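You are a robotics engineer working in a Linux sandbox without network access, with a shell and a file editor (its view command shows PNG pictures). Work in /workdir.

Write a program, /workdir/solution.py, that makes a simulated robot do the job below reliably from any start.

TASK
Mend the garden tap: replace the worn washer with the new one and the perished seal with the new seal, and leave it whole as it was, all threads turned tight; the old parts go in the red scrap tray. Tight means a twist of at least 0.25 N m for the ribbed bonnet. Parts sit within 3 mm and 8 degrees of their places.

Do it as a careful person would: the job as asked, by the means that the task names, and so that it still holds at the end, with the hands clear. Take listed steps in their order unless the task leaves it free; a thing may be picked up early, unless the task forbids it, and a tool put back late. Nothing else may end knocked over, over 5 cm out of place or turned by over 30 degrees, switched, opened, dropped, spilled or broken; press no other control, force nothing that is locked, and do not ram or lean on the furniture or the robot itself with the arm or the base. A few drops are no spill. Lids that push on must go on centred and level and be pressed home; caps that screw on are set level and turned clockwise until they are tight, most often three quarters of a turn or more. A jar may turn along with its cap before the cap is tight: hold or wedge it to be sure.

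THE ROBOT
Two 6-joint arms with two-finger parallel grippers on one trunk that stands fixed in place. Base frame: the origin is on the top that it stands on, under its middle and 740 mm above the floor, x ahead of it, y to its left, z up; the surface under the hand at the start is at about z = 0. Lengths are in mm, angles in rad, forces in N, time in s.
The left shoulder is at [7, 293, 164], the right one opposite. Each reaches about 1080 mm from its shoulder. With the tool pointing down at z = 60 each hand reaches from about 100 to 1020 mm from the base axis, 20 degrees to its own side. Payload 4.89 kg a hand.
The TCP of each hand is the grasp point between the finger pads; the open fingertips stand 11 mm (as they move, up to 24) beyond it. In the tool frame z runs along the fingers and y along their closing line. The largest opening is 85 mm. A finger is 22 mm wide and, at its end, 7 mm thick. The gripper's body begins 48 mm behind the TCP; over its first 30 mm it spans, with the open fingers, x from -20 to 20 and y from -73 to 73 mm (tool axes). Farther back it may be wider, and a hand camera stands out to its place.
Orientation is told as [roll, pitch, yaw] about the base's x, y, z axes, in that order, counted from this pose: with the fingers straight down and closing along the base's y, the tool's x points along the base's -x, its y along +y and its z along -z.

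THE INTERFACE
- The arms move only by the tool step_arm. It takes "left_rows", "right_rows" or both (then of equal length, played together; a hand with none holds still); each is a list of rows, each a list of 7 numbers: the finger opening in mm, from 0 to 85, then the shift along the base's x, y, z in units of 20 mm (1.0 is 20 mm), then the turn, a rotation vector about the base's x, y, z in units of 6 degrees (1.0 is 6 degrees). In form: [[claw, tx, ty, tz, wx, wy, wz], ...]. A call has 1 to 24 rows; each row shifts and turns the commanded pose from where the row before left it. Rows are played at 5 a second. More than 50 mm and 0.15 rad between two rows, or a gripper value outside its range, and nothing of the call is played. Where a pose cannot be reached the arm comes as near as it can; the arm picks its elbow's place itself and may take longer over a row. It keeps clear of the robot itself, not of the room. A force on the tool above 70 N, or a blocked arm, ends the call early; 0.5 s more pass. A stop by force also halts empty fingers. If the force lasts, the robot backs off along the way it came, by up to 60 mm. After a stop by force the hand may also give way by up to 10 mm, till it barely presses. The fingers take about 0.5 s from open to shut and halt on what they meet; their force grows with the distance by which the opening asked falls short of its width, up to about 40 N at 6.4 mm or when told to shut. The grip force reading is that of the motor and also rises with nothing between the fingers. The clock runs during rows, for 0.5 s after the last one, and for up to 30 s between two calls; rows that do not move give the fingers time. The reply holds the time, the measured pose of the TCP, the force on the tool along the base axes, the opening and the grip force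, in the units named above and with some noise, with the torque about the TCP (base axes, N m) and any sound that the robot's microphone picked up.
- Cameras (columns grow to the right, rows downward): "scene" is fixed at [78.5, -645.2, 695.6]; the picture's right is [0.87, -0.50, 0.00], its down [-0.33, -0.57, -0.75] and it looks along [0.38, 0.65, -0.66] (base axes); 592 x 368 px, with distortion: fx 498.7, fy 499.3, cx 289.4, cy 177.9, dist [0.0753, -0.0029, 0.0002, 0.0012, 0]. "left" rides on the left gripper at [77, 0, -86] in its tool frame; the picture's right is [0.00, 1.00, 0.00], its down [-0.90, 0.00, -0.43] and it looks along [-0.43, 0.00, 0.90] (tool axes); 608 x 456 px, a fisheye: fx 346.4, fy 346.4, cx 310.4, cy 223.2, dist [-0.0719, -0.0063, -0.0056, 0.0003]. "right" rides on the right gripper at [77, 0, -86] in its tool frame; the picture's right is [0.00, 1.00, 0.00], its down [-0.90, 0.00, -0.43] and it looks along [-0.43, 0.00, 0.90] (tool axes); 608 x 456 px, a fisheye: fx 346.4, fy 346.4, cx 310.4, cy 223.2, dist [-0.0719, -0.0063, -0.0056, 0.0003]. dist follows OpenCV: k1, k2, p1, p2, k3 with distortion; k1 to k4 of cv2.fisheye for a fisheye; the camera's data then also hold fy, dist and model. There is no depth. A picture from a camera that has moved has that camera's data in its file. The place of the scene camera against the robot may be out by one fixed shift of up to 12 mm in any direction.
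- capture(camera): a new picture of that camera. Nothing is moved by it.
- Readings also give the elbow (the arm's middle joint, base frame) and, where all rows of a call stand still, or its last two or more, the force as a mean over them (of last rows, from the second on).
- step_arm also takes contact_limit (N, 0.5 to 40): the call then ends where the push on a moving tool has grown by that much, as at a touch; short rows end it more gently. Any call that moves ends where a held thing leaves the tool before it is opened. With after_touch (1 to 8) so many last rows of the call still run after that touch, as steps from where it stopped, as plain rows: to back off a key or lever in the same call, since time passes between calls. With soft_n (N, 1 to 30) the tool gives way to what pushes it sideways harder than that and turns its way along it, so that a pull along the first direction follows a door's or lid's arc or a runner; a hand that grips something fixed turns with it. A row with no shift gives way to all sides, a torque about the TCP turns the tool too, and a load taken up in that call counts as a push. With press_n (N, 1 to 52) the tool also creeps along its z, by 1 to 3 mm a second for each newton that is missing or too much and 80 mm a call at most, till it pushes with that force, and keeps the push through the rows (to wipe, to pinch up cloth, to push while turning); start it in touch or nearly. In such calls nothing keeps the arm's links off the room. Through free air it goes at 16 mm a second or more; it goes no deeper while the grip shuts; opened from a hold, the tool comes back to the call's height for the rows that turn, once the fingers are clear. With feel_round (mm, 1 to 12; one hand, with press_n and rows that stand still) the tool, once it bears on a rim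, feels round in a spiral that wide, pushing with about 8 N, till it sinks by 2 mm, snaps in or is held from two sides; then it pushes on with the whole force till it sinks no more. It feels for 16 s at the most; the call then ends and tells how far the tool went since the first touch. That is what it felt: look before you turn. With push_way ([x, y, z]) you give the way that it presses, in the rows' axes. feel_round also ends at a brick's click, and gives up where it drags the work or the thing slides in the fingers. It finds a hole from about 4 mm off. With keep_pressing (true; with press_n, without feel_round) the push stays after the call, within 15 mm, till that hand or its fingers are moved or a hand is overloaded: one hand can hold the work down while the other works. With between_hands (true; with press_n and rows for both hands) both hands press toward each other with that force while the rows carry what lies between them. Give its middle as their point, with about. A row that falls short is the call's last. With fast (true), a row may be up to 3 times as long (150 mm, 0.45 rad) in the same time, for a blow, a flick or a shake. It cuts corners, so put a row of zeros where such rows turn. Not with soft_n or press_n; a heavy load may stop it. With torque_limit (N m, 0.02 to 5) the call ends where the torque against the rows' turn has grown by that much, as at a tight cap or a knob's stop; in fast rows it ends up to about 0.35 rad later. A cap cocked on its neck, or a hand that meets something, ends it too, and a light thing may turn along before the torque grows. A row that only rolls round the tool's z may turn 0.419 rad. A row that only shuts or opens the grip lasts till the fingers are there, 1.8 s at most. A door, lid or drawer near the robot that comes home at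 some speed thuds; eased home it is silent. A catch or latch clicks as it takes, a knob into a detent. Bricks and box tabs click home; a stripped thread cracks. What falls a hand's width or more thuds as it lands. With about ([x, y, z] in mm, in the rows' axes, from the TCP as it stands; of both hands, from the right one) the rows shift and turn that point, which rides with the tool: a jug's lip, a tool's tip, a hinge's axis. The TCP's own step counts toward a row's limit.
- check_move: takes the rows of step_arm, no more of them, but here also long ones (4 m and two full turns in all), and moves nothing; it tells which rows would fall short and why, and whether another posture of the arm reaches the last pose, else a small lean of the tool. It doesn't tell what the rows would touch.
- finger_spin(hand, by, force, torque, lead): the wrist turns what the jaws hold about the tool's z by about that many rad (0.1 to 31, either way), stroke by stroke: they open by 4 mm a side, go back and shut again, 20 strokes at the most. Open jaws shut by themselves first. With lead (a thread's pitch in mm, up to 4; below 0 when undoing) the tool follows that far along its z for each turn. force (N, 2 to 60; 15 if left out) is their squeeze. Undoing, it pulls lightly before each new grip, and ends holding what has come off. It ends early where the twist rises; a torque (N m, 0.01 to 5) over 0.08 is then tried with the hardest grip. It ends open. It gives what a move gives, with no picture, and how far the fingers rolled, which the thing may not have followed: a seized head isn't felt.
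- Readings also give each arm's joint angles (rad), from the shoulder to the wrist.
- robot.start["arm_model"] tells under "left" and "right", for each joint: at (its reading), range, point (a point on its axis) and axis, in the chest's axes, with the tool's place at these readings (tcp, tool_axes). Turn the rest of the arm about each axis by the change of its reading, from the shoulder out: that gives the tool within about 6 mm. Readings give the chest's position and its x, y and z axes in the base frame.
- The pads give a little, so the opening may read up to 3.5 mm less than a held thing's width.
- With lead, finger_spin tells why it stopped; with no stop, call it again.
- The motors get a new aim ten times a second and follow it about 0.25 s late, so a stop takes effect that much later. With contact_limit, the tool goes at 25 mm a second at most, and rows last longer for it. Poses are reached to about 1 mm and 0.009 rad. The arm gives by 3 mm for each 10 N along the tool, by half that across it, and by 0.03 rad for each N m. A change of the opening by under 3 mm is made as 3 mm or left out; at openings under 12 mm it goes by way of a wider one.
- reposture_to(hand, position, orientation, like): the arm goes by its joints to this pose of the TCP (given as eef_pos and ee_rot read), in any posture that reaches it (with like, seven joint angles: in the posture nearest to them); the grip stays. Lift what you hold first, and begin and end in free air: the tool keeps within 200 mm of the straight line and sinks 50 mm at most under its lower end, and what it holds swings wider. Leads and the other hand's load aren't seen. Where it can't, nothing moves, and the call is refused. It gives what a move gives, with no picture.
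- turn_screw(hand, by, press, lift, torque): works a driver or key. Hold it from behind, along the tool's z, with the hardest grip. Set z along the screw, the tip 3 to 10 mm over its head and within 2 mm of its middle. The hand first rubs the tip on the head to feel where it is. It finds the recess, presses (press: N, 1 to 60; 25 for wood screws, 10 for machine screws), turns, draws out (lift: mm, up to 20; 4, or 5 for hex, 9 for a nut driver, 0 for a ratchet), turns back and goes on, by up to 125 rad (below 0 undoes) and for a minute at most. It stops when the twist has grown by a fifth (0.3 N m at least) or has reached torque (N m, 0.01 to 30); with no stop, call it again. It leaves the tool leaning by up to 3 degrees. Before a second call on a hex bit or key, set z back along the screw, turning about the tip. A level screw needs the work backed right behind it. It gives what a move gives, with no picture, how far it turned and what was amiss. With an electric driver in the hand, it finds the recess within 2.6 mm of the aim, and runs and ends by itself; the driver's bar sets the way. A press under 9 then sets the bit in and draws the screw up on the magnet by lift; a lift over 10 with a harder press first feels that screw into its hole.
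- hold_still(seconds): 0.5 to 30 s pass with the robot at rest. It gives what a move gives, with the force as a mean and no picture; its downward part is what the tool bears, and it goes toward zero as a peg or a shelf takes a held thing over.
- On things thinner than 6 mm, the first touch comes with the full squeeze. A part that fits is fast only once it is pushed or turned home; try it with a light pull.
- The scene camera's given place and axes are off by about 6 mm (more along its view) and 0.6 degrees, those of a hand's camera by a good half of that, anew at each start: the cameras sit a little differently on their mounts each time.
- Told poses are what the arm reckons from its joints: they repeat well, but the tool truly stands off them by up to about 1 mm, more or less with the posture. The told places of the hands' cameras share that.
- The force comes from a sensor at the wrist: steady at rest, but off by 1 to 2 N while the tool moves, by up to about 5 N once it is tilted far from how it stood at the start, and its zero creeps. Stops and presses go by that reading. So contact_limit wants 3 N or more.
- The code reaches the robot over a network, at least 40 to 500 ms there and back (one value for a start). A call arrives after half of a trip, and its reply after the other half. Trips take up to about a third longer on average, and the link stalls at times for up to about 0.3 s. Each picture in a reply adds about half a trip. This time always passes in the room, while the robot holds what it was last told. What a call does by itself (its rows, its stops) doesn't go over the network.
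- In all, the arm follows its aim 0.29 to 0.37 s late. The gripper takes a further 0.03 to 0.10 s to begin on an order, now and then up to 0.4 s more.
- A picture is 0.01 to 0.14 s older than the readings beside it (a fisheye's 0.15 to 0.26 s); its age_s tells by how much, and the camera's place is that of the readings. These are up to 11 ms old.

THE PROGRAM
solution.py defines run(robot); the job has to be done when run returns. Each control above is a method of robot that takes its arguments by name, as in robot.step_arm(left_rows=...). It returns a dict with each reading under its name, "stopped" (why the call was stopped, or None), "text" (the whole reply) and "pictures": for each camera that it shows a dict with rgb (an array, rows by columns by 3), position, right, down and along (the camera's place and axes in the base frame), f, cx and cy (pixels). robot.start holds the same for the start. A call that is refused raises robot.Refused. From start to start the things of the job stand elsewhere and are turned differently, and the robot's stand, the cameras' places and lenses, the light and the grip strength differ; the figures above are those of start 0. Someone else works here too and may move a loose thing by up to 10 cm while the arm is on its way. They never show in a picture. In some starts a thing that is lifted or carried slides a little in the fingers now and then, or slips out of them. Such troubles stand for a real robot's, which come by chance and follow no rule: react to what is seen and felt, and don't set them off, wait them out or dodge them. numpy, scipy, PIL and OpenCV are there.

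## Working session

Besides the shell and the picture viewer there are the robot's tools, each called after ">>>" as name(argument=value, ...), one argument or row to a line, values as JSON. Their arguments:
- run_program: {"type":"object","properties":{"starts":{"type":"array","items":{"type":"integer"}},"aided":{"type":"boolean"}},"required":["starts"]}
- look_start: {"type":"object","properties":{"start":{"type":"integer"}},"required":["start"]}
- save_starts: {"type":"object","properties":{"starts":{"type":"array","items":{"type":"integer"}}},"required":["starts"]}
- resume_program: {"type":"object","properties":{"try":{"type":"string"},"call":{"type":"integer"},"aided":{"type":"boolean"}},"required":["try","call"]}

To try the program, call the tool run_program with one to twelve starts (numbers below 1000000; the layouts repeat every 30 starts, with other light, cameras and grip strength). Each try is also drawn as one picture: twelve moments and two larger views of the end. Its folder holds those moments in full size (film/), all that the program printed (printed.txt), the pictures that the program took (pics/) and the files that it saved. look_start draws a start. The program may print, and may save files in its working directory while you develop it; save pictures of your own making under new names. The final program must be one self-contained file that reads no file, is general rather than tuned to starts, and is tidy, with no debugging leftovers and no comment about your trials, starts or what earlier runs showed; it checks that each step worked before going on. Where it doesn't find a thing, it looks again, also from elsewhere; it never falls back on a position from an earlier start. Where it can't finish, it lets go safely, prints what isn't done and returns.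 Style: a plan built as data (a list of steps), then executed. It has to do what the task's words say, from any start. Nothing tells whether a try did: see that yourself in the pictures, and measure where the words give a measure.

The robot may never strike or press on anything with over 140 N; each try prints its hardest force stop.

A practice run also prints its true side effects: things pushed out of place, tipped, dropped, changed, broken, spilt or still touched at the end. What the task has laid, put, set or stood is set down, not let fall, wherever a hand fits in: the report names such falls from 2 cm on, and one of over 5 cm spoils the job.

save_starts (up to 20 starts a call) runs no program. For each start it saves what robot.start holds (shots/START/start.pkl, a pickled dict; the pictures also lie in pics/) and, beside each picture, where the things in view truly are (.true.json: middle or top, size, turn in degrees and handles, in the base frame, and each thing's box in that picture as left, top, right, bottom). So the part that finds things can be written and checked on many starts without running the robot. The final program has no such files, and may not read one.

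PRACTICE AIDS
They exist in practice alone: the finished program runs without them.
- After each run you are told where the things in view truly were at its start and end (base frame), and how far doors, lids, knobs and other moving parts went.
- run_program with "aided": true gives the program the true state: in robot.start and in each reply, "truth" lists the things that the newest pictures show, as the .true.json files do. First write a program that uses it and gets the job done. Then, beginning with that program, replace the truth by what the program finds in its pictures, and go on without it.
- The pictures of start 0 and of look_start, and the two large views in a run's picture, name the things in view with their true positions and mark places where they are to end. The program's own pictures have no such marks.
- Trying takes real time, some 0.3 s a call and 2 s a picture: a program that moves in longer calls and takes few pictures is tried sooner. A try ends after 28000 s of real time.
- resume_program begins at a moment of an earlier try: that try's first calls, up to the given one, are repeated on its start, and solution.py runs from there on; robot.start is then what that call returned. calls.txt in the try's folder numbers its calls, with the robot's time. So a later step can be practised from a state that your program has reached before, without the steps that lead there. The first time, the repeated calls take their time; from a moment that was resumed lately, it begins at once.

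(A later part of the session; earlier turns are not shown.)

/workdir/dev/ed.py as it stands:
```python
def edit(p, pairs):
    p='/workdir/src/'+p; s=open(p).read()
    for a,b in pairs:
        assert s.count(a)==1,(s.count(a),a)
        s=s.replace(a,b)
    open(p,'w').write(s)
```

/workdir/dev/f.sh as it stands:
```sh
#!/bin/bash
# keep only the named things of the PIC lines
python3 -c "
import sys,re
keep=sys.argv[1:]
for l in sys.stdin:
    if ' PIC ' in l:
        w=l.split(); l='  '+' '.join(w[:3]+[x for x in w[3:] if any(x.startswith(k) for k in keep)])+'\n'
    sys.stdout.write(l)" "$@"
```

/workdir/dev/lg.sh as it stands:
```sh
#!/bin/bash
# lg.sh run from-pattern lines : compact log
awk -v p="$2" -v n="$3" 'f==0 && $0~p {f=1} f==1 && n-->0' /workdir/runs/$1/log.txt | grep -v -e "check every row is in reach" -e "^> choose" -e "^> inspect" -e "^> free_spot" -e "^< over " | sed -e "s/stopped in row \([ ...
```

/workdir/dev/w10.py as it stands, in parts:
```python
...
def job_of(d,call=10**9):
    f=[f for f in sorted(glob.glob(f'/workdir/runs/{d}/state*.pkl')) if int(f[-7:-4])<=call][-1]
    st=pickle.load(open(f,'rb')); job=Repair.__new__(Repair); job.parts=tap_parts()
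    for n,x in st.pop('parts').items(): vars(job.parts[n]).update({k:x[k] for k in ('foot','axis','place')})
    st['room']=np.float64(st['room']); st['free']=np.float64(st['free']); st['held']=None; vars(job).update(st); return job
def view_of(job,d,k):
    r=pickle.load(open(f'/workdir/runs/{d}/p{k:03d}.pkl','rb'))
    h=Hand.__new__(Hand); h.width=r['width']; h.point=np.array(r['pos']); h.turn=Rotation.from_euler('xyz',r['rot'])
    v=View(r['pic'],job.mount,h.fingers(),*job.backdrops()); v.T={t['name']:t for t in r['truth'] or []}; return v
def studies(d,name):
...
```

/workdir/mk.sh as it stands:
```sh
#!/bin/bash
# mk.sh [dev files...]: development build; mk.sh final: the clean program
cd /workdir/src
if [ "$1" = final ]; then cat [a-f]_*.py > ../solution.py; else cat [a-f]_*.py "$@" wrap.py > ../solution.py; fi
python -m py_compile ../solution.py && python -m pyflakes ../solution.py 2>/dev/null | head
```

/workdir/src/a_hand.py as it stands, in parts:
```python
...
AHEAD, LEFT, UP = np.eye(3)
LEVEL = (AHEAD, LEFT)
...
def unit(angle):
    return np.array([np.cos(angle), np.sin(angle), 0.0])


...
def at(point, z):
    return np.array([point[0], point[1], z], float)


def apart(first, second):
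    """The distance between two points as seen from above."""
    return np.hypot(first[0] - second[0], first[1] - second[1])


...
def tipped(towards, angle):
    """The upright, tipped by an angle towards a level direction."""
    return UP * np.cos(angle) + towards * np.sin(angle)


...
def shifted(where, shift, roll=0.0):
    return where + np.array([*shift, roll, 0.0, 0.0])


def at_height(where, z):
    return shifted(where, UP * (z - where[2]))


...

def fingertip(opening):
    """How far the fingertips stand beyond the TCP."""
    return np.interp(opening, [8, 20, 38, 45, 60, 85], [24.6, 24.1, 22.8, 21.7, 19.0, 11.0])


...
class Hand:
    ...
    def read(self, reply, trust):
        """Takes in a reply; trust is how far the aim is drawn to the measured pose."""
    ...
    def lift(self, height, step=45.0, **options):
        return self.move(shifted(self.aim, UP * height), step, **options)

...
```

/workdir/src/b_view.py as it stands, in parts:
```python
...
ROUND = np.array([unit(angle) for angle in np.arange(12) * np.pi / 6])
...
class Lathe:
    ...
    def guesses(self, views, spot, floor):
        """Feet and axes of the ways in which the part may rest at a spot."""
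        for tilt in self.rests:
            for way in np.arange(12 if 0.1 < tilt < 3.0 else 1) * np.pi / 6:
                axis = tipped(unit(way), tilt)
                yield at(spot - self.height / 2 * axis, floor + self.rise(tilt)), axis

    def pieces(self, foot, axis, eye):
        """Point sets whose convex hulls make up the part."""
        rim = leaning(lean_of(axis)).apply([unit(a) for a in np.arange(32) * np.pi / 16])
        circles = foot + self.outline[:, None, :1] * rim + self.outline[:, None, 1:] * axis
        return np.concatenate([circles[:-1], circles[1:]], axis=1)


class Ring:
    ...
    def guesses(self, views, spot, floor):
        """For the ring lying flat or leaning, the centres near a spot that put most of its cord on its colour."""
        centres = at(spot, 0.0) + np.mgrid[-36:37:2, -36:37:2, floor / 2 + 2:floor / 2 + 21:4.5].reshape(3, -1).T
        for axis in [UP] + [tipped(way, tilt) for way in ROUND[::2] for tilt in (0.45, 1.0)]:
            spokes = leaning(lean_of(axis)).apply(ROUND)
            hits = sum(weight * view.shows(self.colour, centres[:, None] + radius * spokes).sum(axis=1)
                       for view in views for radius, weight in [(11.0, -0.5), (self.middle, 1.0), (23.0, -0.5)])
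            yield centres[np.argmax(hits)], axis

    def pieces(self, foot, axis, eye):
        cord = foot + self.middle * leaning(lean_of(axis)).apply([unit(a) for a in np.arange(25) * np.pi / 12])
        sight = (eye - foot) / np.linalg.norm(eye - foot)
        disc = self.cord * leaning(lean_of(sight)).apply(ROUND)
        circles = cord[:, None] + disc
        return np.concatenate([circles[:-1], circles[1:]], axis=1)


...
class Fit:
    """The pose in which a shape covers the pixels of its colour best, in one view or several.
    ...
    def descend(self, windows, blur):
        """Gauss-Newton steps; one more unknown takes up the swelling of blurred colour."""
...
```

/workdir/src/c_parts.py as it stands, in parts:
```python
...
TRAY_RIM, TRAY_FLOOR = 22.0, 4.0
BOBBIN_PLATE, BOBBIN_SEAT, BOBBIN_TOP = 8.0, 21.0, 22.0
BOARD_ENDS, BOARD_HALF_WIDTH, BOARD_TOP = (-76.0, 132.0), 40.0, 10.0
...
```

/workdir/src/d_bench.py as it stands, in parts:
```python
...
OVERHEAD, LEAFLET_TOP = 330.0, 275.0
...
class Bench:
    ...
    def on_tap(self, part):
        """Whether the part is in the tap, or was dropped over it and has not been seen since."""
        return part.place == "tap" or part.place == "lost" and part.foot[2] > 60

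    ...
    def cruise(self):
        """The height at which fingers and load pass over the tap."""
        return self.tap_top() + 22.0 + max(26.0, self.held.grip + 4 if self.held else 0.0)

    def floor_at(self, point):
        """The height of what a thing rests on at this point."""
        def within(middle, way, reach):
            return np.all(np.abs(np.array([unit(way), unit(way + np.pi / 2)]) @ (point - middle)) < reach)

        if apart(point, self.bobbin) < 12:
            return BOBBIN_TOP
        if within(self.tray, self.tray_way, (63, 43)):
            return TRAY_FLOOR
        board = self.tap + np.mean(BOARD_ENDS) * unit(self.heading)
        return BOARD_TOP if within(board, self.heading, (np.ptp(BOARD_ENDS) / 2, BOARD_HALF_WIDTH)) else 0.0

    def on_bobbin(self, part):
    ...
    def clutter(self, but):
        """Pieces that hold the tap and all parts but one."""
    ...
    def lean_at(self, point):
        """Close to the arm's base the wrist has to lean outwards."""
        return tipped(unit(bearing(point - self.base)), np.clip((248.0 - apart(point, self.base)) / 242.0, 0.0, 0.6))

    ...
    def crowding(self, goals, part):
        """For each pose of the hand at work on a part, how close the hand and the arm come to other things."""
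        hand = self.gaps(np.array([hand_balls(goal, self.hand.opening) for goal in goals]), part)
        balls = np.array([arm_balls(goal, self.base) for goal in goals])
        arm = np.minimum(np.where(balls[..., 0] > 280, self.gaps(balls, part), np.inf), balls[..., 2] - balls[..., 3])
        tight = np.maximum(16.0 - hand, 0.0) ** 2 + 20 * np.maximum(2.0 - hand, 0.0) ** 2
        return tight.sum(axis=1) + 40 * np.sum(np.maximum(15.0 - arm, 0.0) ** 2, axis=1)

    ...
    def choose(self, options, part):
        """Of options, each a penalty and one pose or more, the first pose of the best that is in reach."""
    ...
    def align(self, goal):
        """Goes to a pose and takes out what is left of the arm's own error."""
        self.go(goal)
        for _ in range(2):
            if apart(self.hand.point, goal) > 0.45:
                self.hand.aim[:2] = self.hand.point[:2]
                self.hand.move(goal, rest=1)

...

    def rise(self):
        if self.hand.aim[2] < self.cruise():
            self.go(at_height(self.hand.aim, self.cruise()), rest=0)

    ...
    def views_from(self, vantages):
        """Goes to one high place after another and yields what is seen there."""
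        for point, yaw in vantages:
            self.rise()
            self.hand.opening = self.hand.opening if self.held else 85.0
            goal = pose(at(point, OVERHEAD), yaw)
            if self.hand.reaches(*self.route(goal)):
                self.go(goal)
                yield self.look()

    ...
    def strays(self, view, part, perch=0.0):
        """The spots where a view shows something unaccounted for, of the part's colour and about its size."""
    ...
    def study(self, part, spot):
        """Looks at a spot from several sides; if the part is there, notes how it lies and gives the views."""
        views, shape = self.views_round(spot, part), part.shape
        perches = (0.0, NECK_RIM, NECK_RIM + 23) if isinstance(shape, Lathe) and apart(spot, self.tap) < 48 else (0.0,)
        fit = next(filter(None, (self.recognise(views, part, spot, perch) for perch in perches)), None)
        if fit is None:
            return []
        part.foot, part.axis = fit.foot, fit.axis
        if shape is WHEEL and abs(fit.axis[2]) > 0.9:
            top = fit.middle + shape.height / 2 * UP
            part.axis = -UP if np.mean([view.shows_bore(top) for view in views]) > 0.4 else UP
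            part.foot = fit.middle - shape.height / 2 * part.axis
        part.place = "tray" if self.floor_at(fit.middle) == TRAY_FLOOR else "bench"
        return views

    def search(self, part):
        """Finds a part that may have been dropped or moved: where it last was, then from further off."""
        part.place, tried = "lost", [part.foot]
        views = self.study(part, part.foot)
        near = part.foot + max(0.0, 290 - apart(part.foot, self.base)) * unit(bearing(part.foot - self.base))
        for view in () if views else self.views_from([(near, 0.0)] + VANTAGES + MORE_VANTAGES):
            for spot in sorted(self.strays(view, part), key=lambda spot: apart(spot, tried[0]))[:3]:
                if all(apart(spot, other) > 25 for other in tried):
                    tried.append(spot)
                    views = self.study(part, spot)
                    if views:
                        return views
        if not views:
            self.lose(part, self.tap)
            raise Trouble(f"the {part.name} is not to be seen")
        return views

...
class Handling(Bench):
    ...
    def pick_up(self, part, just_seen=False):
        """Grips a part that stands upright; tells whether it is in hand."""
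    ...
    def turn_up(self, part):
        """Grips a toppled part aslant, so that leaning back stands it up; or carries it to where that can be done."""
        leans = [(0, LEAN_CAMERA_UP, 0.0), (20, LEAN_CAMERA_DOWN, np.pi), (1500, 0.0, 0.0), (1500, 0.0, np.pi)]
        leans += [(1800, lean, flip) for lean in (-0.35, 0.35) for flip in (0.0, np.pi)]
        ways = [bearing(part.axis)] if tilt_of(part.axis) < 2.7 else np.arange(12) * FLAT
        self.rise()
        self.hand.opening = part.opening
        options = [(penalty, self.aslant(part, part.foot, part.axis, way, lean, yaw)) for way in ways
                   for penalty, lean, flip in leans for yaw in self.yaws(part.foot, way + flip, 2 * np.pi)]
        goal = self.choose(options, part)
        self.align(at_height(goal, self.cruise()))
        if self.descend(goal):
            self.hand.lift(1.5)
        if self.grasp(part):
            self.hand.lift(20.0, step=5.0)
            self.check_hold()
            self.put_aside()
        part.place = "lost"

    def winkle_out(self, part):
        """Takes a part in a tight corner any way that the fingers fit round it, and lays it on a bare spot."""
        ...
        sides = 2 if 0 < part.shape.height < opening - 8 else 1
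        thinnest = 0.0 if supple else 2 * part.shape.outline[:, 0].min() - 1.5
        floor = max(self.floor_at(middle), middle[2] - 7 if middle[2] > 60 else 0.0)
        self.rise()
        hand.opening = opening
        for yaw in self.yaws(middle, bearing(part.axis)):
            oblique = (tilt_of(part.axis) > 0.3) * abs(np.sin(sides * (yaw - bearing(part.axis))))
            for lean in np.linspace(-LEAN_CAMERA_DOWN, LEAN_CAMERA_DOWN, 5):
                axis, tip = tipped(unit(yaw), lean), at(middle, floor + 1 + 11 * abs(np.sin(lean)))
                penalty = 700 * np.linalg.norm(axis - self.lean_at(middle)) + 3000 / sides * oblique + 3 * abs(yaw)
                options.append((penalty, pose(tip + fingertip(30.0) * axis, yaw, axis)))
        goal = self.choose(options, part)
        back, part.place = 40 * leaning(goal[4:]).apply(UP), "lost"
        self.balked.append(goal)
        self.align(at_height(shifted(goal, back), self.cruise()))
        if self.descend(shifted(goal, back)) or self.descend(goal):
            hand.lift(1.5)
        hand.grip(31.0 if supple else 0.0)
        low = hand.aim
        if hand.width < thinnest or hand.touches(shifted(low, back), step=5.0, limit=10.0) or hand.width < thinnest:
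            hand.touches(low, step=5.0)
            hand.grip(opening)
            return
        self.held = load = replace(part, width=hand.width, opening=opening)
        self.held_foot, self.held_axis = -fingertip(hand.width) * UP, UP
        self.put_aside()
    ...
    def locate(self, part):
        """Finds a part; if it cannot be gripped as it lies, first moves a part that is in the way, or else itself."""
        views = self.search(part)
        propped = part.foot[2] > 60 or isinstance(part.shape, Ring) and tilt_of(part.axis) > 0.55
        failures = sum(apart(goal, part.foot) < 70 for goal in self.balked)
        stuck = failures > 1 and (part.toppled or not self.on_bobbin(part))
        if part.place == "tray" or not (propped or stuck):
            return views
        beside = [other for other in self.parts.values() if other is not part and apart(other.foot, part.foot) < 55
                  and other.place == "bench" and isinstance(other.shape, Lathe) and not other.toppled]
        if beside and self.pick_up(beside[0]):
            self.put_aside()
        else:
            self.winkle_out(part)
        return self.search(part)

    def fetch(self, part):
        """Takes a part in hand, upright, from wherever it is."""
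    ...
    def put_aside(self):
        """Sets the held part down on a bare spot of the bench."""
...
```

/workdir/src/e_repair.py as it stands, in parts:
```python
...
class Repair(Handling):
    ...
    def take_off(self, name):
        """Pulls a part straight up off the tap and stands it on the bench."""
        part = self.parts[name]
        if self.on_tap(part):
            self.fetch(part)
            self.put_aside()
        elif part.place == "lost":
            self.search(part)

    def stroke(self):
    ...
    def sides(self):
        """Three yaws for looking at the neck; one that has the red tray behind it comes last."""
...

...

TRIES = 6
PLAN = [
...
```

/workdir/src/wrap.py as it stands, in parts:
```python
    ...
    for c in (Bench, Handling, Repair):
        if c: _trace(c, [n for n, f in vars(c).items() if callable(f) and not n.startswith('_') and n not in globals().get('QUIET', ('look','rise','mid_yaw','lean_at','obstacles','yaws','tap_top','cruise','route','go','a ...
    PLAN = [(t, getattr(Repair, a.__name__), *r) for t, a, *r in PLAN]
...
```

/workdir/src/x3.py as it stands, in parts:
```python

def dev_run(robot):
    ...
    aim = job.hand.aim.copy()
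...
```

```bash
cd /workdir; dev/lg.sh 072_start399 '^> screw_on_bonnet' 130 170 | dev/f.sh bonnet spindle newseal
```

```text
> screw_on_bonnet [] 
> stroke [] 
< stroke [-1.7,3.5]
> fetch ['bonnet'] 
> pick_up ['bonnet'] {'just_seen': False}
< choose [212.4,324.82,24.6,1.05,0.0,0.0]
  #410 step14 t794 [211.9,324.8,105.0] [~,1.045] F [0.5,0.0,0.2] Tz 0.0 w 56.8  
> sight ['bonnet'] 
  #411 PIC 58 newseal[168,-50,90] bonnet[212,323,19]
< sight True
   AT bonnet bench [211.6  323.19  18.5 ] tilt 0 way 0 [sc 1.00 al 1.00 seen 0.97 ov 0.95]
  #412 step2 t797 [211.3,322.9,72.8] [~,1.046] F [0.3,-0.4,0.2] Tz -0.01 w 56.8  
  #413 step12 t800 [211.2,323.1,25.3] [~,1.046] F [0.3,-0.2,0.6] Tz -0.01 w 56.8 {cl: 4.0} 
> grasp ['bonnet'] 
  #414 step2 t802 [211.1,323.0,25.4] [~,1.046] F [0.1,-0.4,0.2] Tz -0.01 w 38.0  
< grasp True
< pick_up True
> offer [3.5,99.9,3.0] 
  #415 step24 t808 [168.3,-49.7,186.8] [~,-2.787] F [0.1,0.0,-0.7] Tz -0.01 w 37.6  
  #416 step1 t810 [168.0,-49.7,186.3] [~,-2.779] F [0.2,-0.1,-0.6] Tz -0.02 w 37.6  
  #417 step20 t814 [168.5,-49.2,128.0] [~,-2.779] F [2.9,1.8,0.4] Tz -0.02 w 37.6 {cl: 4.0} ['TOUCH 16']
  #418 step1 t815 [168.5,-49.2,128.0] [~,-2.779] F [2.1,1.4,2.9] Tz -0.01 w 37.6  
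  #419 step15 t820 [168.3,-48.6,126.2] [~,-1.7] F [1.8,4.6,-1.0] Tz 0.03 w 37.6 {'torque_limit': 0.12} 
  #420 step1 t822 [168.4,-48.6,126.2] [~,-1.7] F [0.2,-0.5,-0.4] Tz -0.01 w 50.0  
  #421 step14 t826 [168.4,-50.1,125.3] [~,-2.784] F [0.1,-0.1,0.3] Tz -0.03 w 50.0  
  #422 step1 t828 [168.3,-49.6,125.6] [~,-2.784] F [-0.3,0.0,-0.4] Tz -0.01 w 38.0  
  #423 step15 t833 [168.2,-49.5,123.9] [~,-1.7] F [0.6,-1.1,-0.2] Tz 0.03 w 38.0 {'torque_limit': 0.12} 
  #424 step1 t834 [168.1,-49.5,123.9] [~,-1.7] F [-0.1,-0.7,-0.3] Tz -0.01 w 50.0  
  #425 step14 t838 [167.8,-49.7,124.2] [~,-2.787] F [0.8,-0.3,0.1] Tz -0.01 w 50.0  
  #426 step1 t840 [167.9,-49.7,124.3] [~,-2.787] F [0.1,-0.7,-0.1] Tz -0.02 w 38.0  
  #427 step15 t845 [168.3,-49.6,122.5] [~,-1.696] F [0.1,-0.6,-0.3] Tz 0.01 w 38.0 {'torque_limit': 0.12} 
  #428 step1 t846 [168.4,-49.5,122.7] [~,-1.703] F [0.0,-0.3,-0.4] Tz -0.02 w 50.4  
  #429 step14 t850 [168.2,-49.6,122.4] [~,-2.784] F [0.5,-0.5,0.0] Tz -0.02 w 50.4  
  #430 step1 t852 [168.2,-49.7,122.5] [~,-2.784] F [0.4,-0.3,0.3] Tz -0.01 w 38.4  
  #431 step15 t858 [168.3,-49.3,121.1] [~,-1.702] F [0.5,-0.2,-0.2] Tz 0.02 w 38.0 {'torque_limit': 0.12} 
  #432 step1 t859 [168.2,-49.4,121.1] [~,-1.702] F [0.1,0.0,-0.3] Tz -0.02 w 50.4  
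  #433 step14 t863 [167.8,-49.6,121.2] [~,-2.787] F [0.0,0.0,0.0] Tz -0.02 w 50.4  
  #434 step1 t865 [167.8,-49.5,121.3] [~,-2.789] F [0.8,1.6,0.0] Tz 0.02 w 38.4  
  #435 step15 t870 [168.5,-49.9,120.1] [~,-0.844] F [1.0,-0.2,-0.1] Tz -0.22 w 38.8 {'torque_limit': 0.12} ['stopped in row 14 (right hand): the torque grew by the amount
  #436 step1 t871 [168.5,-49.8,120.2] [~,-0.789] F [-0.1,-0.7,-0.3] Tz -0.02 w 49.6  
  #437 step1 t872 [167.1,-49.9,117.2] [~,-0.789] F [0.5,-0.5,0.2] Tz -0.01 w 49.6  
  #438 step2 t874 [167.0,-50.0,117.1] [~,-0.148] F [-0.1,-0.2,0.2] Tz -0.01 w 49.6  
  #439 step2 t876 [167.1,-49.6,117.3] [~,-0.152] F [-0.1,-1.9,2.3] Tz -0.19 w 38.0  
  #440 step1 t877 [167.4,-49.7,117.2] [~,-0.18] F [-1.6,2.0,2.2] Tz 0.39 w 37.6  
  #441 step1 t878 [167.3,-49.6,117.2] [~,-0.227] F [-0.1,0.0,-0.1] Tz 0.65 w 38.0  
  #442 step1 t880 [167.3,-49.5,117.1] [~,-0.275] F [0.9,-0.2,0.0] Tz 0.64 w 38.4  
> release ['tap'] 
  #443 step2 t881 [167.3,-49.5,117.1] [~,-0.297] F [0.3,-0.4,-0.2] Tz -0.02 w 56.8  
  #444 step5 t883 [167.2,-49.7,161.2] [~,-0.297] F [0.2,-0.7,-0.6] Tz -0.03 w 56.8  
<! screw_on_bonnet Trouble('the bonnet is not down and tight') 
> recover [] 
  #445 step1 t885 [167.4,-49.4,203.3] [~,-0.297] F [0.3,-0.6,-0.4] Tz -0.01 w 56.8  
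> screw_on_bonnet [] 
> stroke [] 
< stroke [-1.7,3.5]
> grasp_in_tap ['bonnet',3.5] 
  #447 step12 t889 [167.9,-50.0,187.7] [~,-2.752] F [0.5,-0.2,0.4] Tz -0.02 w 56.8  
  #448 step16 t893 [167.9,-49.9,116.9] [~,-2.77] F [-0.1,-0.2,0.4] Tz -0.01 w 56.8 {cl: 5.0} 
> grasp ['bonnet'] 
  #449 step2 t895 [167.9,-49.9,117.0] [~,-2.775] F [-0.9,-0.8,1.6] Tz -0.39 w 38.0  
< grasp True
< grasp_in_tap True
  #450 step24 t896 [168.0,-49.9,116.9] [~,-2.805] F [0.7,0.1,0.1] Tz -0.45 w 37.6 {'torque_limit': 0.12} ['stopped in row 2 (right hand): the torque grew by the amount as
  #451 step1 t898 [168.0,-49.9,116.9] [~,-2.778] F [0.4,0.1,0.3] Tz -0.01 w 50.0  
  #452 step1 t899 [168.0,-49.9,116.9] [~,-2.778] F [0.5,0.0,0.4] Tz -0.01 w 50.0  
  #453 step1 t900 [168.0,-49.9,116.9] [~,-2.77] F [0.6,-0.2,0.2] Tz -0.01 w 50.0  
  #454 step2 t902 [168.0,-49.9,117.0] [~,-2.773] F [2.7,3.2,0.2] Tz 0.01 w 38.0  
  #455 step1 t903 [167.6,-50.0,117.0] [~,-2.806] F [-0.5,-1.3,1.6] Tz 0.23 w 37.6  
  #456 step1 t905 [167.5,-50.0,116.9] [~,-2.843] F [0.9,-0.8,0.4] Tz 0.85 w 38.0  
  #457 step1 t906 [167.4,-50.0,116.9] [~,-2.899] F [0.6,-0.7,0.3] Tz 0.66 w 38.4  
> release ['tap'] 
  #458 step2 t908 [167.4,-50.0,116.9] [~,-2.92] F [0.3,-0.7,0.2] Tz -0.02 w 56.4  
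  #459 step5 t910 [167.3,-49.9,161.2] [~,-2.92] F [0.2,-0.7,-0.5] Tz -0.02 w 56.8  
STATE after screw_on_bonnet call 459
> press_on_handwheel [] 
> fetch ['handwheel'] 
> pick_up ['handwheel'] {'just_seen': False}
< choose [296.34,267.75,22.7,0.0,0.0,0.0]
  #461 step24 t916 [291.7,254.1,203.2] [~,0.16] F [0.3,-1.1,0.2] Tz -0.01 w 60.8  
  #462 step5 t918 [296.9,267.3,104.5] [~,0.014] F [0.2,-0.2,0.6] Tz -0.02 w 60.8  
> sight ['handwheel'] 
  #463 PIC 59 newseal[168,-50,90] bonnet[168,-50,110]
< sight True
   AT handwheel bench [294.8  267.27  11.25] tilt 0 way 0 [sc 1.00 al 1.00 seen 1.00 ov 0.93]
  #464 step3 t921 [295.0,267.3,58.8] [~,0.005] F [0.3,-0.9,0.4] Tz -0.03 w 60.8  
  #465 step10 t924 [295.1,267.3,23.0] [~,0.005] F [0.2,-0.6,0.2] Tz -0.02 w 60.8 {cl: 4.0} 
> grasp ['handwheel'] 
  #466 step2 t926 [295.1,267.2,23.0] [~,0.005] F [0.3,-0.1,0.4] Tz -0.02 w 40.4  
< grasp True
< pick_up True
> offer [-1.57,142.0,13.0] 
  #467 step19 t931 [167.9,-51.0,185.0] [~,-1.56] F [0.4,0.0,0.3] Tz -0.02 w 40.4  
  #468 step2 t933 [167.0,-50.1,184.8] [~,-1.566] F [0.5,-0.4,0.0] Tz -0.02 w 40.4  
  #469 step2 t934 [168.0,-50.8,184.8] [~,-1.566] F [0.6,-0.2,0.2] Tz -0.02 w 40.4  
  #470 step11 t937 [168.2,-50.4,164.6] [~,-1.566] F [0.6,-0.6,0.7] Tz -0.01 w 40.4 {cl: 4.0} ['TOUCH 9l']
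> push_home [28.0,149.2] 
  #471 step2 t938 [168.3,-50.2,164.6] [~,-1.566] F [0.0,-0.7,5.8] Tz -0.01 w 40.4  
  #472 step2 t940 [168.2,-50.1,164.5] [~,-1.566] F [0.6,-0.7,13.1] Tz -0.01 w 40.4  
  #473 step2 t941 [168.6,-49.6,164.3] [~,-1.566] F [-1.4,-3.0,18.7] Tz -0.01 w 40.4  
  #474 step2 t943 [168.6,-49.4,164.1] [~,-1.566] F [-1.0,-3.1,26.2] Tz -0.01 w 40.4  
  #475 step2 t944 [168.4,-49.7,163.1] [~,-1.565] F [-2.8,-2.3,29.0] Tz -0.02 w 40.4  ['heard: snap']
  #476 step1 t946 [168.2,-50.5,162.9] [~,-1.566] F [1.7,1.6,1.2] Tz -0.01 w 40.4  
< push_home True
> release ['tap'] 
  #477 step2 t948 [168.3,-50.4,162.9] [~,-1.566] F [0.3,-0.7,0.3] Tz -0.01 w 60.8  
  #478 step4 t950 [168.4,-50.2,195.0] [~,-1.566] F [0.3,-0.4,-0.2] Tz -0.03 w 60.8  
STATE after press_on_handwheel call 478
> stand_clear [] 
  #479 step1 t951 [168.1,-50.2,210.7] [~,-1.566] F [0.5,-0.4,-0.6] Tz -0.04 w 60.8  
  #480 step13 t955 [167.9,-50.5,260.3] [~,0.002] F [0.7,-0.1,-0.1] Tz -0.01 w 85.2  
STATE after stand_clear call 480
```

```bash
cd /workdir; for r in 789,800 819,834 1258,1268 1320,1332; do sed -n ${r}p runs/072_start393/log.txt | grep -v "check\|^> choose\|^< over" | dev/f.sh perseal | sed -e "s/stopped in row \([0-9]*\) (right hand): the force on the tool changed by as much as was asked; the commanded pose now /TOUCH \1/" -e "s/'contact_limit'/cl/" -e 's/, /,/g' | cut -c1-170; echo; done; cat dev/w14.py; cat dev/ed.py
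```

```text
> take_by_wall ['old seal'] 
< choose [216.39,-68.04,37.08,-1.31,0.0,0.0]
  #493 step3 t785 [216.6,-68.1,155.9] [-0.002,0.004,-1.309] F [0.1,-0.1,-1.0] Tz -0.01 w 18.4  
  #494 step24 t788 [217.4,-67.9,105.4] [0.0,0.004,-1.307] F [0.2,0.2,0.4] Tz -0.01 w 18.4 {cl: 3.0} ['TOUCH 13']
  #495 step1 t790 [216.9,-67.9,105.5] [-0.002,0.002,-1.309] F [0.2,-0.2,-0.3] Tz -0.02 w 18.4  
> grasp ['old seal'] 
  #496 step2 t791 [216.7,-68.1,105.3] [-0.002,0.004,-1.309] F [0.1,0.0,-0.5] Tz -0.01 w 0.0  
  #497 step2 t792 [216.5,-68.2,105.6] [-0.002,0.004,-1.309] F [0.0,0.0,-0.3] Tz -0.02 w 18.0  
< grasp False
< take_by_wall False

> winkle_out ['old seal'] 
< choose [188.52,-70.99,35.97,-0.03,-0.02,-0.7]
  #509 step24 t812 [162.2,-69.6,156.2] [0.007,-0.696,-0.04] F [0.6,0.0,-0.6] Tz 0.02 w 52.0  
  #510 step1 t814 [162.2,-69.6,156.0] [0.004,-0.705,-0.036] F [0.5,0.7,-1.1] Tz -0.04 w 52.0  
  #511 step2 t815 [163.1,-69.9,156.0] [0.004,-0.705,-0.035] F [-0.1,0.5,-0.8] Tz 0.0 w 52.0  
  #512 step24 t820 [163.4,-69.8,67.5] [0.004,-0.705,-0.037] F [-0.3,0.4,-0.2] Tz 0.01 w 52.0 {cl: 3.0} 
  #513 step14 t824 [189.2,-71.2,36.9] [0.004,-0.705,-0.035] F [-0.1,0.8,-0.4] Tz -0.01 w 52.0 {cl: 3.0} 
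  #514 step2 t826 [189.1,-70.5,37.8] [0.002,-0.702,-0.035] F [0.2,-0.1,2.4] Tz 0.02 w 31.2  
  #515 step8 t828 [164.2,-70.0,67.4] [0.0,-0.702,-0.033] F [0.9,0.5,-0.9] Tz 0.01 w 31.2 {cl: 10.0} 
> put_aside [] 
< choose [308.0,-264.0,25.49,0.0,0.0,0.0]
  #517 step10 t831 [308.6,-263.6,160.9] [0.001,0.002,0.004] F [0.0,-0.5,-1.1] Tz -0.01 w 31.2  

> winkle_out ['old seal'] 
  #816 step1 t1312 [204.3,-71.5,155.8] [-0.002,0.002,-3.14] F [0.3,-0.6,-0.8] Tz -0.02 w 70.0  
< choose [206.54,-63.09,36.73,1.4,-0.35,0.06]
  #818 step14 t1316 [208.3,-49.1,155.9] [0.002,0.351,1.402] F [-0.4,0.9,-0.5] Tz 0.06 w 52.0  
  #819 step2 t1318 [209.3,-50.4,155.7] [0.004,0.351,1.402] F [-0.5,0.7,-0.6] Tz 0.04 w 52.0  
  #820 step2 t1319 [208.3,-49.1,155.8] [0.004,0.351,1.402] F [-1.1,0.0,-0.6] Tz 0.06 w 52.0  
  #821 step22 t1323 [208.9,-48.9,85.9] [0.002,0.351,1.402] F [0.5,1.5,0.0] Tz 0.09 w 52.4 {cl: 3.0} ['TOUCH 16']
  #822 step1 t1324 [208.7,-49.2,87.8] [0.004,0.351,1.402] F [-0.7,1.3,0.0] Tz 0.06 w 52.0  
  #823 step2 t1326 [216.3,-49.8,89.4] [-0.026,0.349,1.393] F [24.0,-4.5,2.3] Tz 0.06 w 34.8  

> winkle_out ['old seal'] 
  #853 step1 t1370 [204.7,-71.5,155.9] [-0.004,0.002,-3.142] F [-0.1,-0.8,-0.8] Tz -0.03 w 70.8  
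< choose [205.88,-63.16,36.73,1.51,-0.35,0.02]
  #855 step13 t1374 [207.0,-49.9,155.8] [0.003,0.353,1.506] F [-1.0,0.6,0.0] Tz 0.06 w 51.6  
  #856 step2 t1376 [207.1,-49.8,156.0] [0.003,0.353,1.508] F [-0.9,0.6,-0.1] Tz 0.05 w 51.6  
  #857 step2 t1377 [206.6,-48.6,156.0] [0.002,0.344,1.508] F [-0.6,0.4,-0.6] Tz 0.06 w 51.6  
  #858 step22 t1380 [207.3,-48.9,94.6] [0.002,0.344,1.508] F [0.8,1.1,-1.1] Tz 0.04 w 52.0 {cl: 3.0} ['TOUCH 14']
  #859 step1 t1382 [207.0,-48.7,96.9] [0.002,0.344,1.508] F [-0.9,0.7,-0.4] Tz 0.05 w 51.6  
  #860 step2 t1384 [213.9,-48.6,98.4] [-0.032,0.344,1.492] F [20.6,-0.1,1.0] Tz 0.03 w 34.4  
  #861 step8 t1386 [207.0,-35.6,134.4] [-0.003,0.347,1.503] F [-0.6,0.6,-0.5] Tz 0.03 w 31.2 {cl: 10.0} 
> put_aside [] 

exec(open('/workdir/dev/w10.py').read())
KEY = {'old seal': 'perished seal', 'handwheel': 'blue handwheel', 'bonnet': 'ribbed bonnet', 'spindle': 'brass spindle'}
_fi=Fit.__init__
def _f2(s,*a,**k): _fi(s,*a,**k); Fit.last=s
Fit.__init__=_f2
def one(a):
    d,name,(spot,ks,call,line)=a; key=KEY.get(name,name)
    job=job_of(d,call); vs=[view_of(job,d,k) for k in ks]; t=next((v.T[key] for v in vs if key in v.T),None); t0=time.time()
    # the other parts as they truly were
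    for n,p in job.parts.items():
        if n!=name and p.place=='hand': p.place='lost'
    part=job.parts[name]; part.place='lost'; Fit.last=None
    ok=job.recognise(vs,part,spot); f=Fit.last
    c=np.array(t["centre"]) if t else np.array([spot[0],spot[1],18.])
    good=ok and np.linalg.norm(ok.middle-c)<6
    if not ok and apart(spot,c)>45 and (not f or f.overlap<MINOV): return None
    tag='GOOD' if good else 'FALSE' if ok else 'miss' if apart(spot,c)<=45 else 'none'
    if not f: return f'{tag} {d[-3:]} {name} {ks} off {apart(spot,c):.0f} nothing z {c[2]:.0f} tilt {t and t["tilt"]}'
    return f"{tag} {d[-3:]} {name} {ks[0]} off {apart(spot,c):3.0f} sc {f.score:.2f} al {f.alone:.2f} seen {f.seen:.2f} ov {f.overlap:.2f} err {f.middle-c} z {c[2]:.0f} tilt {np.degrees(f.tilt):.0f}/{t and t['tilt']} {time.time()-t0:.0f}s"
MINOV=0.35
from multiprocessing import Pool
J=[]
for a in sys.argv[1:]:
    name,pat,n=a.split(':'); name=name.replace('.',' ')
    for d in sorted(glob.glob('/workdir/runs/'+pat)):
        d=os.path.basename(d); J+=[(d,name,s) for s in studies(d,name)[:int(n)]]
cv2.setNumThreads(1)
with Pool(2) as p: print('\n'.join(filter(None,p.map(one,J,chunksize=1))))
def edit(p, pairs):
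    p='/workdir/src/'+p; s=open(p).read()
    for a,b in pairs:
        assert s.count(a)==1,(s.count(a),a)
        s=s.replace(a,b)
    open(p,'w').write(s)
```

```bash
cd /workdir; cat dev/w10.py | head -40; cat > dev/w17.py <<'E'
exec(open('/workdir/dev/w10.py').read())
d=sys.argv[1]; name=sys.argv[2].replace('.',' ')
for spot,ks,call,line in studies(d,name):
    if ks[0] not in map(int,sys.argv[3:]): continue
    job=job_of(d,call); vs=[view_of(job,d,k) for k in ks]; part=job.parts[name]; part.place='lost'
    hidden=job.clutter(part); print(ks,[job.strays(v,part) for v in vs])
    near=[s for v in vs for s in job.strays(v,part) if apart(s,spot)<45]; spot=np.median(near or [spot],axis=0)
    for foot,axis in part.shape.guesses(vs,spot,job.floor_at(spot)):
        f=Fit(vs,part.shape,foot,axis,LEVEL,(UP,),hidden,blurs=(4.0,))
        print(foot,axis,'->',f.foot,'ov %.2f sc %.2f al %.2f seen %.2f'%(f.overlap,f.score,f.alone,f.seen))
E
python dev/w17.py 072_start393 old.seal 51
```

```text
import sys,re,os,glob,pickle,time
for _f in sorted(glob.glob('/workdir/src/[a-e]_*.py')): exec(compile(open(_f).read(),_f,'exec'))
np.set_printoptions(suppress=True,precision=1,linewidth=200)
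def job_of(d,call=10**9):
    f=[f for f in sorted(glob.glob(f'/workdir/runs/{d}/state*.pkl')) if int(f[-7:-4])<=call][-1]
    st=pickle.load(open(f,'rb')); job=Repair.__new__(Repair); job.parts=tap_parts()
    for n,x in st.pop('parts').items(): vars(job.parts[n]).update({k:x[k] for k in ('foot','axis','place')})
    st['room']=np.float64(st['room']); st['free']=np.float64(st['free']); st['held']=None; vars(job).update(st); return job
def view_of(job,d,k):
    r=pickle.load(open(f'/workdir/runs/{d}/p{k:03d}.pkl','rb'))
    h=Hand.__new__(Hand); h.width=r['width']; h.point=np.array(r['pos']); h.turn=Rotation.from_euler('xyz',r['rot'])
    v=View(r['pic'],job.mount,h.fingers(),*job.backdrops()); v.T={t['name']:t for t in r['truth'] or []}; return v
def studies(d,name):
    L=open(f'/workdir/runs/{d}/log.txt').read().split('\n'); out=[]; cur=None
    for l in L:
        m=re.match(r"> study \['"+name+r"', \[(.*)\]\]",l)
        if m: cur=[np.array(eval(m.group(1))),[],0]
        m=re.match(r"  #(\d+) PIC (\d+)",l)
        if m and cur: cur[1].append(int(m.group(2))); cur[2]=int(m.group(1))
        if l.startswith('   AT') and cur:
            if cur[1]: out.append((*cur,l))
            cur=None
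    return out
[51, 52, 53] [[array([239.6, -19. ,   0. ]), array([195.2,  33.9,   0. ])], [array([236.2,  82.1,   0. ]), array([193.2, 199.6,   0. ]), array([192.1, 161.8,   0. ]), array([192.1, 132. ,   0. ]), array([202.9, -70.1,   0. ]), array([ 185.8, -166.8,    0. ])], [array([190.9, 146.2,   0. ]), array([222.4, 144.3,   0. ]), array([268.8,  89.6,   0. ]), array([236.3,   4.3,   0. ])]]
[202.9 -70.1  16. ] [0. 0. 1.] -> [202.9 -71.4  16. ] ov 0.78 sc 0.99 al 0.93 seen 0.38
[200.9 -72.1   7. ] [0.4 0.  0.9] -> [204.7 -70.7   7. ] ov 0.63 sc 0.95 al 0.88 seen 0.36
[196.9 -70.1   7. ] [0.8 0.  0.5] -> [195.1 -72.4   7. ] ov 0.40 sc 0.65 al 0.84 seen 0.38
[196.9 -74.1  25. ] [0.2 0.4 0.9] -> [200.5 -73.   25. ] ov 0.75 sc 0.98 al 0.95 seen 0.40
[200.9 -78.1   7. ] [0.4 0.7 0.5] -> [202.8 -75.4   7. ] ov 0.31 sc 0.56 al 0.80 seen 0.44
[200.9 -70.1  16. ] [-0.2  0.4  0.9] -> [202.  -71.3  16. ] ov 0.67 sc 0.95 al 0.90 seen 0.40
[200.9 -64.1  11.5] [-0.4  0.7  0.5] -> [200.  -69.4  11.5] ov 0.35 sc 0.64 al 0.77 seen 0.45
[200.9 -72.1  25. ] [-0.4  0.   0.9] -> [200.6 -73.   25. ] ov 0.75 sc 0.98 al 0.95 seen 0.40
[196.9 -72.1  20.5] [-0.8  0.   0.5] -> [200.2 -72.   20.5] ov 0.29 sc 0.62 al 0.67 seen 0.45
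[202.9 -72.1  20.5] [-0.2 -0.4  0.9] -> [201.2 -73.1  20.5] ov 0.73 sc 0.97 al 0.95 seen 0.42
[198.9 -76.1  16. ] [-0.4 -0.7  0.5] -> [202.4 -71.5  16. ] ov 0.30 sc 0.56 al 0.63 seen 0.42
[202.9 -72.1  16. ] [ 0.2 -0.4  0.9] -> [201.9 -73.   16. ] ov 0.63 sc 0.93 al 0.92 seen 0.42
[200.9 -66.1   7. ] [ 0.4 -0.7  0.5] -> [204.2 -71.8   7. ] ov 0.27 sc 0.59 al 0.67 seen 0.42
```

```bash
cd /workdir; cat > /tmp/e.py <<'E'
exec(open('/workdir/dev/ed.py').read())
edit('a_hand.py', [('''def fingertip(opening):''', '''def within(points, middle, way, reach):
    """Whether all the points are inside a level rectangle, given by its middle, direction and half sides."""
    return np.all(np.abs((points - middle) @ np.transpose([unit(way), unit(way + np.pi / 2)])) < reach)


def fingertip(opening):''')])
edit('b_view.py', [('''"""For the ring lying flat or leaning, the centres near a spot that put most of its cord on its colour."""''',
 '''"""For the ring flat, leaning or on edge, the centres near a spot that put most of its cord on its colour."""'''),
 ('''for axis in [UP] + [tipped(way, tilt) for way in ROUND[::2] for tilt in (0.45, 1.0)]:''',
  '''for axis in [UP, *(tipped(way, tilt) for way in ROUND[::2] for tilt in (0.45, 1.0)), *ROUND[:6]]:''')])
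edit('d_bench.py', [('''        def within(middle, way, reach):
            return np.all(np.abs(np.array([unit(way), unit(way + np.pi / 2)]) @ (point - middle)) < reach)

        if apart(point, self.bobbin) < 12:
            return BOBBIN_TOP
        if within(self.tray, self.tray_way, (63, 43)):
            return TRAY_FLOOR
        board = self.tap + np.mean(BOARD_ENDS) * unit(self.heading)
        return BOARD_TOP if within(board, self.heading, (np.ptp(BOARD_ENDS) / 2, BOARD_HALF_WIDTH)) else 0.0
''', '''        if apart(point, self.bobbin) < 12:
            return BOBBIN_TOP
        if within(point, self.tray, self.tray_way, (63, 43)):
            return TRAY_FLOOR
        board = self.tap + np.mean(BOARD_ENDS) * unit(self.heading)
        return BOARD_TOP if within(point, board, self.heading, (np.ptp(BOARD_ENDS) / 2, BOARD_HALF_WIDTH)) else 0.0
'''),
('''        part.place = "tray" if self.floor_at(fit.middle) == TRAY_FLOOR else "bench"
''', '''        extent = shape.pieces(part.foot, part.axis, at(part.foot, OVERHEAD))
        part.place = "tray" if within(extent, self.tray, self.tray_way, (67, 47)) else "bench"
'''),
('''    def search(self, part):
        """Finds a part that may have been dropped or moved: where it last was, then from further off."""
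        part.place, tried = "lost", [part.foot]
        views = self.study(part, part.foot)
''', '''    def search(self, part, *earlier):
        """Finds a part that may have been dropped or moved: where it was last or earlier, then from further off."""
        part.place, tried = "lost", [part.foot, *(spot for spot in earlier if apart(spot, part.foot) > 25)]
        views = next(filter(None, (self.study(part, spot) for spot in tried)), [])
'''),
('''    def rise(self):
        if self.hand.aim[2]''', '''    def feel_down(self, goal, part):
        """Comes down to a pose from high up, very slowly where it is crowded; tells whether it met something."""
        self.align(at_height(goal, self.cruise()))
        return self.descend(goal, slow=70.0 if self.crowding([goal], part)[0] > 300 else 12.0)

    def rise(self):
        if self.hand.aim[2]'''),
('''        goal = self.choose(options, part)
        self.align(at_height(goal, self.cruise()))
        if self.descend(goal):
            self.hand.lift(1.5)
''', '''        if self.feel_down(self.choose(options, part), part):
            self.hand.lift(1.5)
'''),
('''        self.rise()
        hand.opening = opening
        for yaw in''', '''        facing = part.axis * np.copysign(1.0, part.axis[2]) if supple and floor < 50 else self.lean_at(middle)
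        self.rise()
        hand.opening = opening
        for yaw in'''),
('''                axis, tip = tipped(unit(yaw), lean), at(middle, floor + 1 + 11 * abs(np.sin(lean)))
                penalty = 700 * np.linalg.norm(axis - self.lean_at(middle)) + 3000 / sides * oblique + 3 * abs(yaw)
''', '''                axis = tipped(unit(yaw), lean)
                tip = at(middle - 6.5 * supple * np.sign(lean) * unit(yaw), floor + 1 + 11 * abs(np.sin(lean)))
                penalty = 700 * np.linalg.norm(axis - facing) + 3000 / sides * oblique + 3 * abs(yaw)
'''),
('''        self.align(at_height(shifted(goal, back), self.cruise()))
        if self.descend(shifted(goal, back)) or self.descend(goal):
            hand.lift(1.5)
''', '''        if self.feel_down(shifted(goal, back), part):
            return
        if self.descend(goal):
            hand.lift(1.5)
'''),
('''        if part.place == "tray" or not (propped or stuck):
            return views
''', '''        if not (stuck or propped and part.place != "tray"):
            return views
'''),
('''        if beside and self.pick_up(beside[0]):
            self.put_aside()
        else:
            self.winkle_out(part)
        return self.search(part)
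''', '''        spot = part.foot
        if beside and self.pick_up(beside[0]):
            self.put_aside()
        else:
            self.winkle_out(part)
        return self.search(part, spot)
''')])
edit('e_repair.py', [('TRIES = 6', 'TRIES = 8')])
E
python /tmp/e.py; sed -i "s/'standing','sides'/'standing','sides','feel_down'/" src/wrap.py; grep -n "np.linspace(-LEAN_CAMERA_DOWN" -B12 -A22 src/d_bench.py | head -60; python -c "
import numpy as np; print(np.linspace(-.7,.7,5), np.sign(np.linspace(-.7,.7,5)))"; ls runs/072_start393/state*; grep -n "" runs/072_start393/calls.txt | sed -n 344,350p | cut -c1-120; cat src/x6.py src/x4.py
```

```text
480-    def winkle_out(self, part):
481-        """Takes a part in a tight corner any way that the fingers fit round it, and lays it on a bare spot."""
482-        hand, middle, options = self.hand, part.foot + part.axis * part.shape.height / 2, []
483-        opening, supple = 2 * part.shape.radius + 14, isinstance(part.shape, Ring)
484-        sides = 2 if 0 < part.shape.height < opening - 8 else 1
485-        thinnest = 0.0 if supple else 2 * part.shape.outline[:, 0].min() - 1.5
486-        floor = max(self.floor_at(middle), middle[2] - 7 if middle[2] > 60 else 0.0)
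487-        facing = part.axis * np.copysign(1.0, part.axis[2]) if supple and floor < 50 else self.lean_at(middle)
488-        self.rise()
489-        hand.opening = opening
490-        for yaw in self.yaws(middle, bearing(part.axis)):
491-            oblique = (tilt_of(part.axis) > 0.3) * abs(np.sin(sides * (yaw - bearing(part.axis))))
492:            for lean in np.linspace(-LEAN_CAMERA_DOWN, LEAN_CAMERA_DOWN, 5):
493-                axis = tipped(unit(yaw), lean)
494-                tip = at(middle - 6.5 * supple * np.sign(lean) * unit(yaw), floor + 1 + 11 * abs(np.sin(lean)))
495-                penalty = 700 * np.linalg.norm(axis - facing) + 3000 / sides * oblique + 3 * abs(yaw)
496-                options.append((penalty, pose(tip + fingertip(30.0) * axis, yaw, axis)))
497-        goal = self.choose(options, part)
498-        back, part.place = 40 * leaning(goal[4:]).apply(UP), "lost"
499-        self.balked.append(goal)
500-        if self.feel_down(shifted(goal, back), part):
501-            return
502-        if self.descend(goal):
503-            hand.lift(1.5)
504-        hand.grip(31.0 if supple else 0.0)
505-        low = hand.aim
506-        if hand.width < thinnest or hand.touches(shifted(low, back), step=5.0, limit=10.0) or hand.width < thinnest:
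507-            hand.touches(low, step=5.0)
508-            hand.grip(opening)
509-            return
510-        self.held = load = replace(part, width=hand.width, opening=opening)
511-        self.held_foot, self.held_axis = -fingertip(hand.width) * UP, UP
512-        self.put_aside()
513-        self.lose(part, load.foot)
514-
[-0.7  -0.35  0.    0.35  0.7 ] [-1. -1.  0.  1.  1.]
runs/072_start393/state003.pkl
runs/072_start393/state027.pkl
runs/072_start393/state041.pkl
runs/072_start393/state084.pkl
runs/072_start393/state097.pkl
runs/072_start393/state129.pkl
runs/072_start393/state324.pkl
344:344 547.0 s step_arm
345:345 547.3 s check_move
346:346 549.5 s step_arm
347:347 551.0 s step_arm
348:348 552.5 s step_arm
349:349 554.6 s step_arm
350:350 554.9 s capture
import os
CASES = {320: ('066', 182), 215: ('060', 215)}
def dev_run(robot):
    s = int(os.getcwd().split('start')[-1]); run_, call = CASES[s]
    job = Repair.__new__(Repair); job.robot = robot; job.hand = hand = Hand(robot, 'right'); job.parts = tap_parts()
    aim = job.hand.aim.copy()
    _restore(job, f'/workdir/runs/{run_}_start{s}/state{call:03d}.pkl')
    job.base = np.array([60., -420., 0.]); hand.aim = aim; hand.opening = 0.0; job.balked = []
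    seal = job.held = job.parts['new seal']; seal.place = 'hand'
    far = at(job.tap - hand.point, 0.0); far /= np.linalg.norm(far)
    job.held_foot, job.held_axis = hand.turn.inv().apply([14 * far - 22 * UP, tipped(far, 0.35)])
    goal = shifted(hand.aim, 9 * UP + far)
    for twist in (0.0, 0.25, 0.35, 0.35):
        if twist:
            job.align(goal); job.descend(shifted(goal, -16 * UP), slow=16.0); hand.move(shifted(hand.aim, -far), rest=1)
        ok = job.shakes_off(twist); print(twist, ok, hand.width)
        if ok: break
    seal.foot, seal.axis = at(job.tap + far, seal.loose), tipped(far, 0.45)
    print(job.held, job.on_neck(seal), seal.foot, seal.axis)

def dev_run(robot):
    job = Repair.__new__(Repair); job.robot = robot; job.hand = hand = Hand(robot, 'right'); job.parts = tap_parts()
    aim = job.hand.aim.copy()
    _restore(job, sorted(__import__('glob').glob('/workdir/runs/060_start227/state*.pkl'))[-1]); job.hand.aim = aim; job.held = None
    hand.opening = 45.0
    job.go(pose((220, -220, 200), 0.5)); hand.grip(45.0)
    for ang in (1.07, 0.3):
      for dist in (95, 110, 130, 150):
        spot = job.base + dist * unit(ang)
        out = []
        for lean in (0.5, 0.75, 1.0):
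            for flip in (np.pi, np.pi / 2, 0):
                axis = tipped(unit(ang), lean); yaw = wrap(ang + flip)
                goal = pose(at(spot, 8) + 23 * axis, yaw, axis)
                t = robot.check_move(**hand.rows([pose((220, -220, 200), 0.5)] + line(hand.aim, at_height(shifted(goal, 40 * axis), 156), 400, 1.0) + [shifted(goal, 40 * axis), goal]))['text']
                import re
                out.append('ok' if 'fall short' not in t else re.findall('short by ([0-9.]+)', t)[0] + ('*' if 'another' in t else ''))
        print(ang, dist, out)
```

```bash
cd /workdir; cat > /tmp/e.py <<'E'
exec(open('/workdir/dev/ed.py').read())
edit('e_repair.py', [('''        if self.on_tap(part):
            self.fetch(part)
            self.put_aside()
        elif part.place == "lost":
            self.search(part)
''', '''        if part.place == "lost" and not self.on_tap(part):
            self.search(part)
        if part.place != "bench":
            self.fetch(part)
            self.put_aside()
''')])
E
python /tmp/e.py; sed -i "s/^CASES = .*/CASES = {393: ('072', 324, 'old seal', 7, 8)}/" src/x3.py; ./mk.sh x3.py
```

```text
(no output)
```

>>> resume_program(
  try="runs/072_start393",
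  call=348,
  aided=true,
)

```text
start 393: the program ran to its end; ended at 5163 s after 2634 calls; force stops 4, the hardest at 70 N; side effects: none; picture: runs/073_start393/film.png
truly, at the start (base frame, mm): new washer middle [141.0, -212.0, 16.0], turned 104.0 degrees; new seal middle [321.0, -153.0, 21.0], turned -57.0 degrees; ribbed bonnet middle [218.0, -100.0, 110.0], turned -90.0 degrees; blue handwheel middle [218.0, -100.0, 152.0], turned -90.0 degrees; perished seal middle [218.0, -100.0, 90.0], turned -90.0 degrees; tap scrap top [238.0, 150.0, 4.0], turned -90.0 degrees; garden tap leaflet middle [513.0, -85.0, 133.0], turned -94.0 degrees; steel parts dish middle [598.0, -620.0, 21.0], turned -90.0 degrees; lid middle [628.0, 380.0, 153.0], turned -90.0 degrees; single bobbin block middle [321.0, -153.0, 11.0], turned -57.0 degrees
truly, at the end (base frame, mm): 
put the perished seal in the scrap tray the old seal is not in the tray
put the perished seal in the scrap tray the old seal is not in the tray
put the perished seal in the scrap tray the old seal is not in the tray
put the perished seal in the scrap tray the old seal is not in the tray
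put the perished seal in the scrap tray the old seal is not in the tray
put the perished seal in the scrap tray the old seal is not in the tray
put the perished seal in the scrap tray the old seal is not in the tray
put the perished seal in the scrap tray the old seal is not in the tray
```

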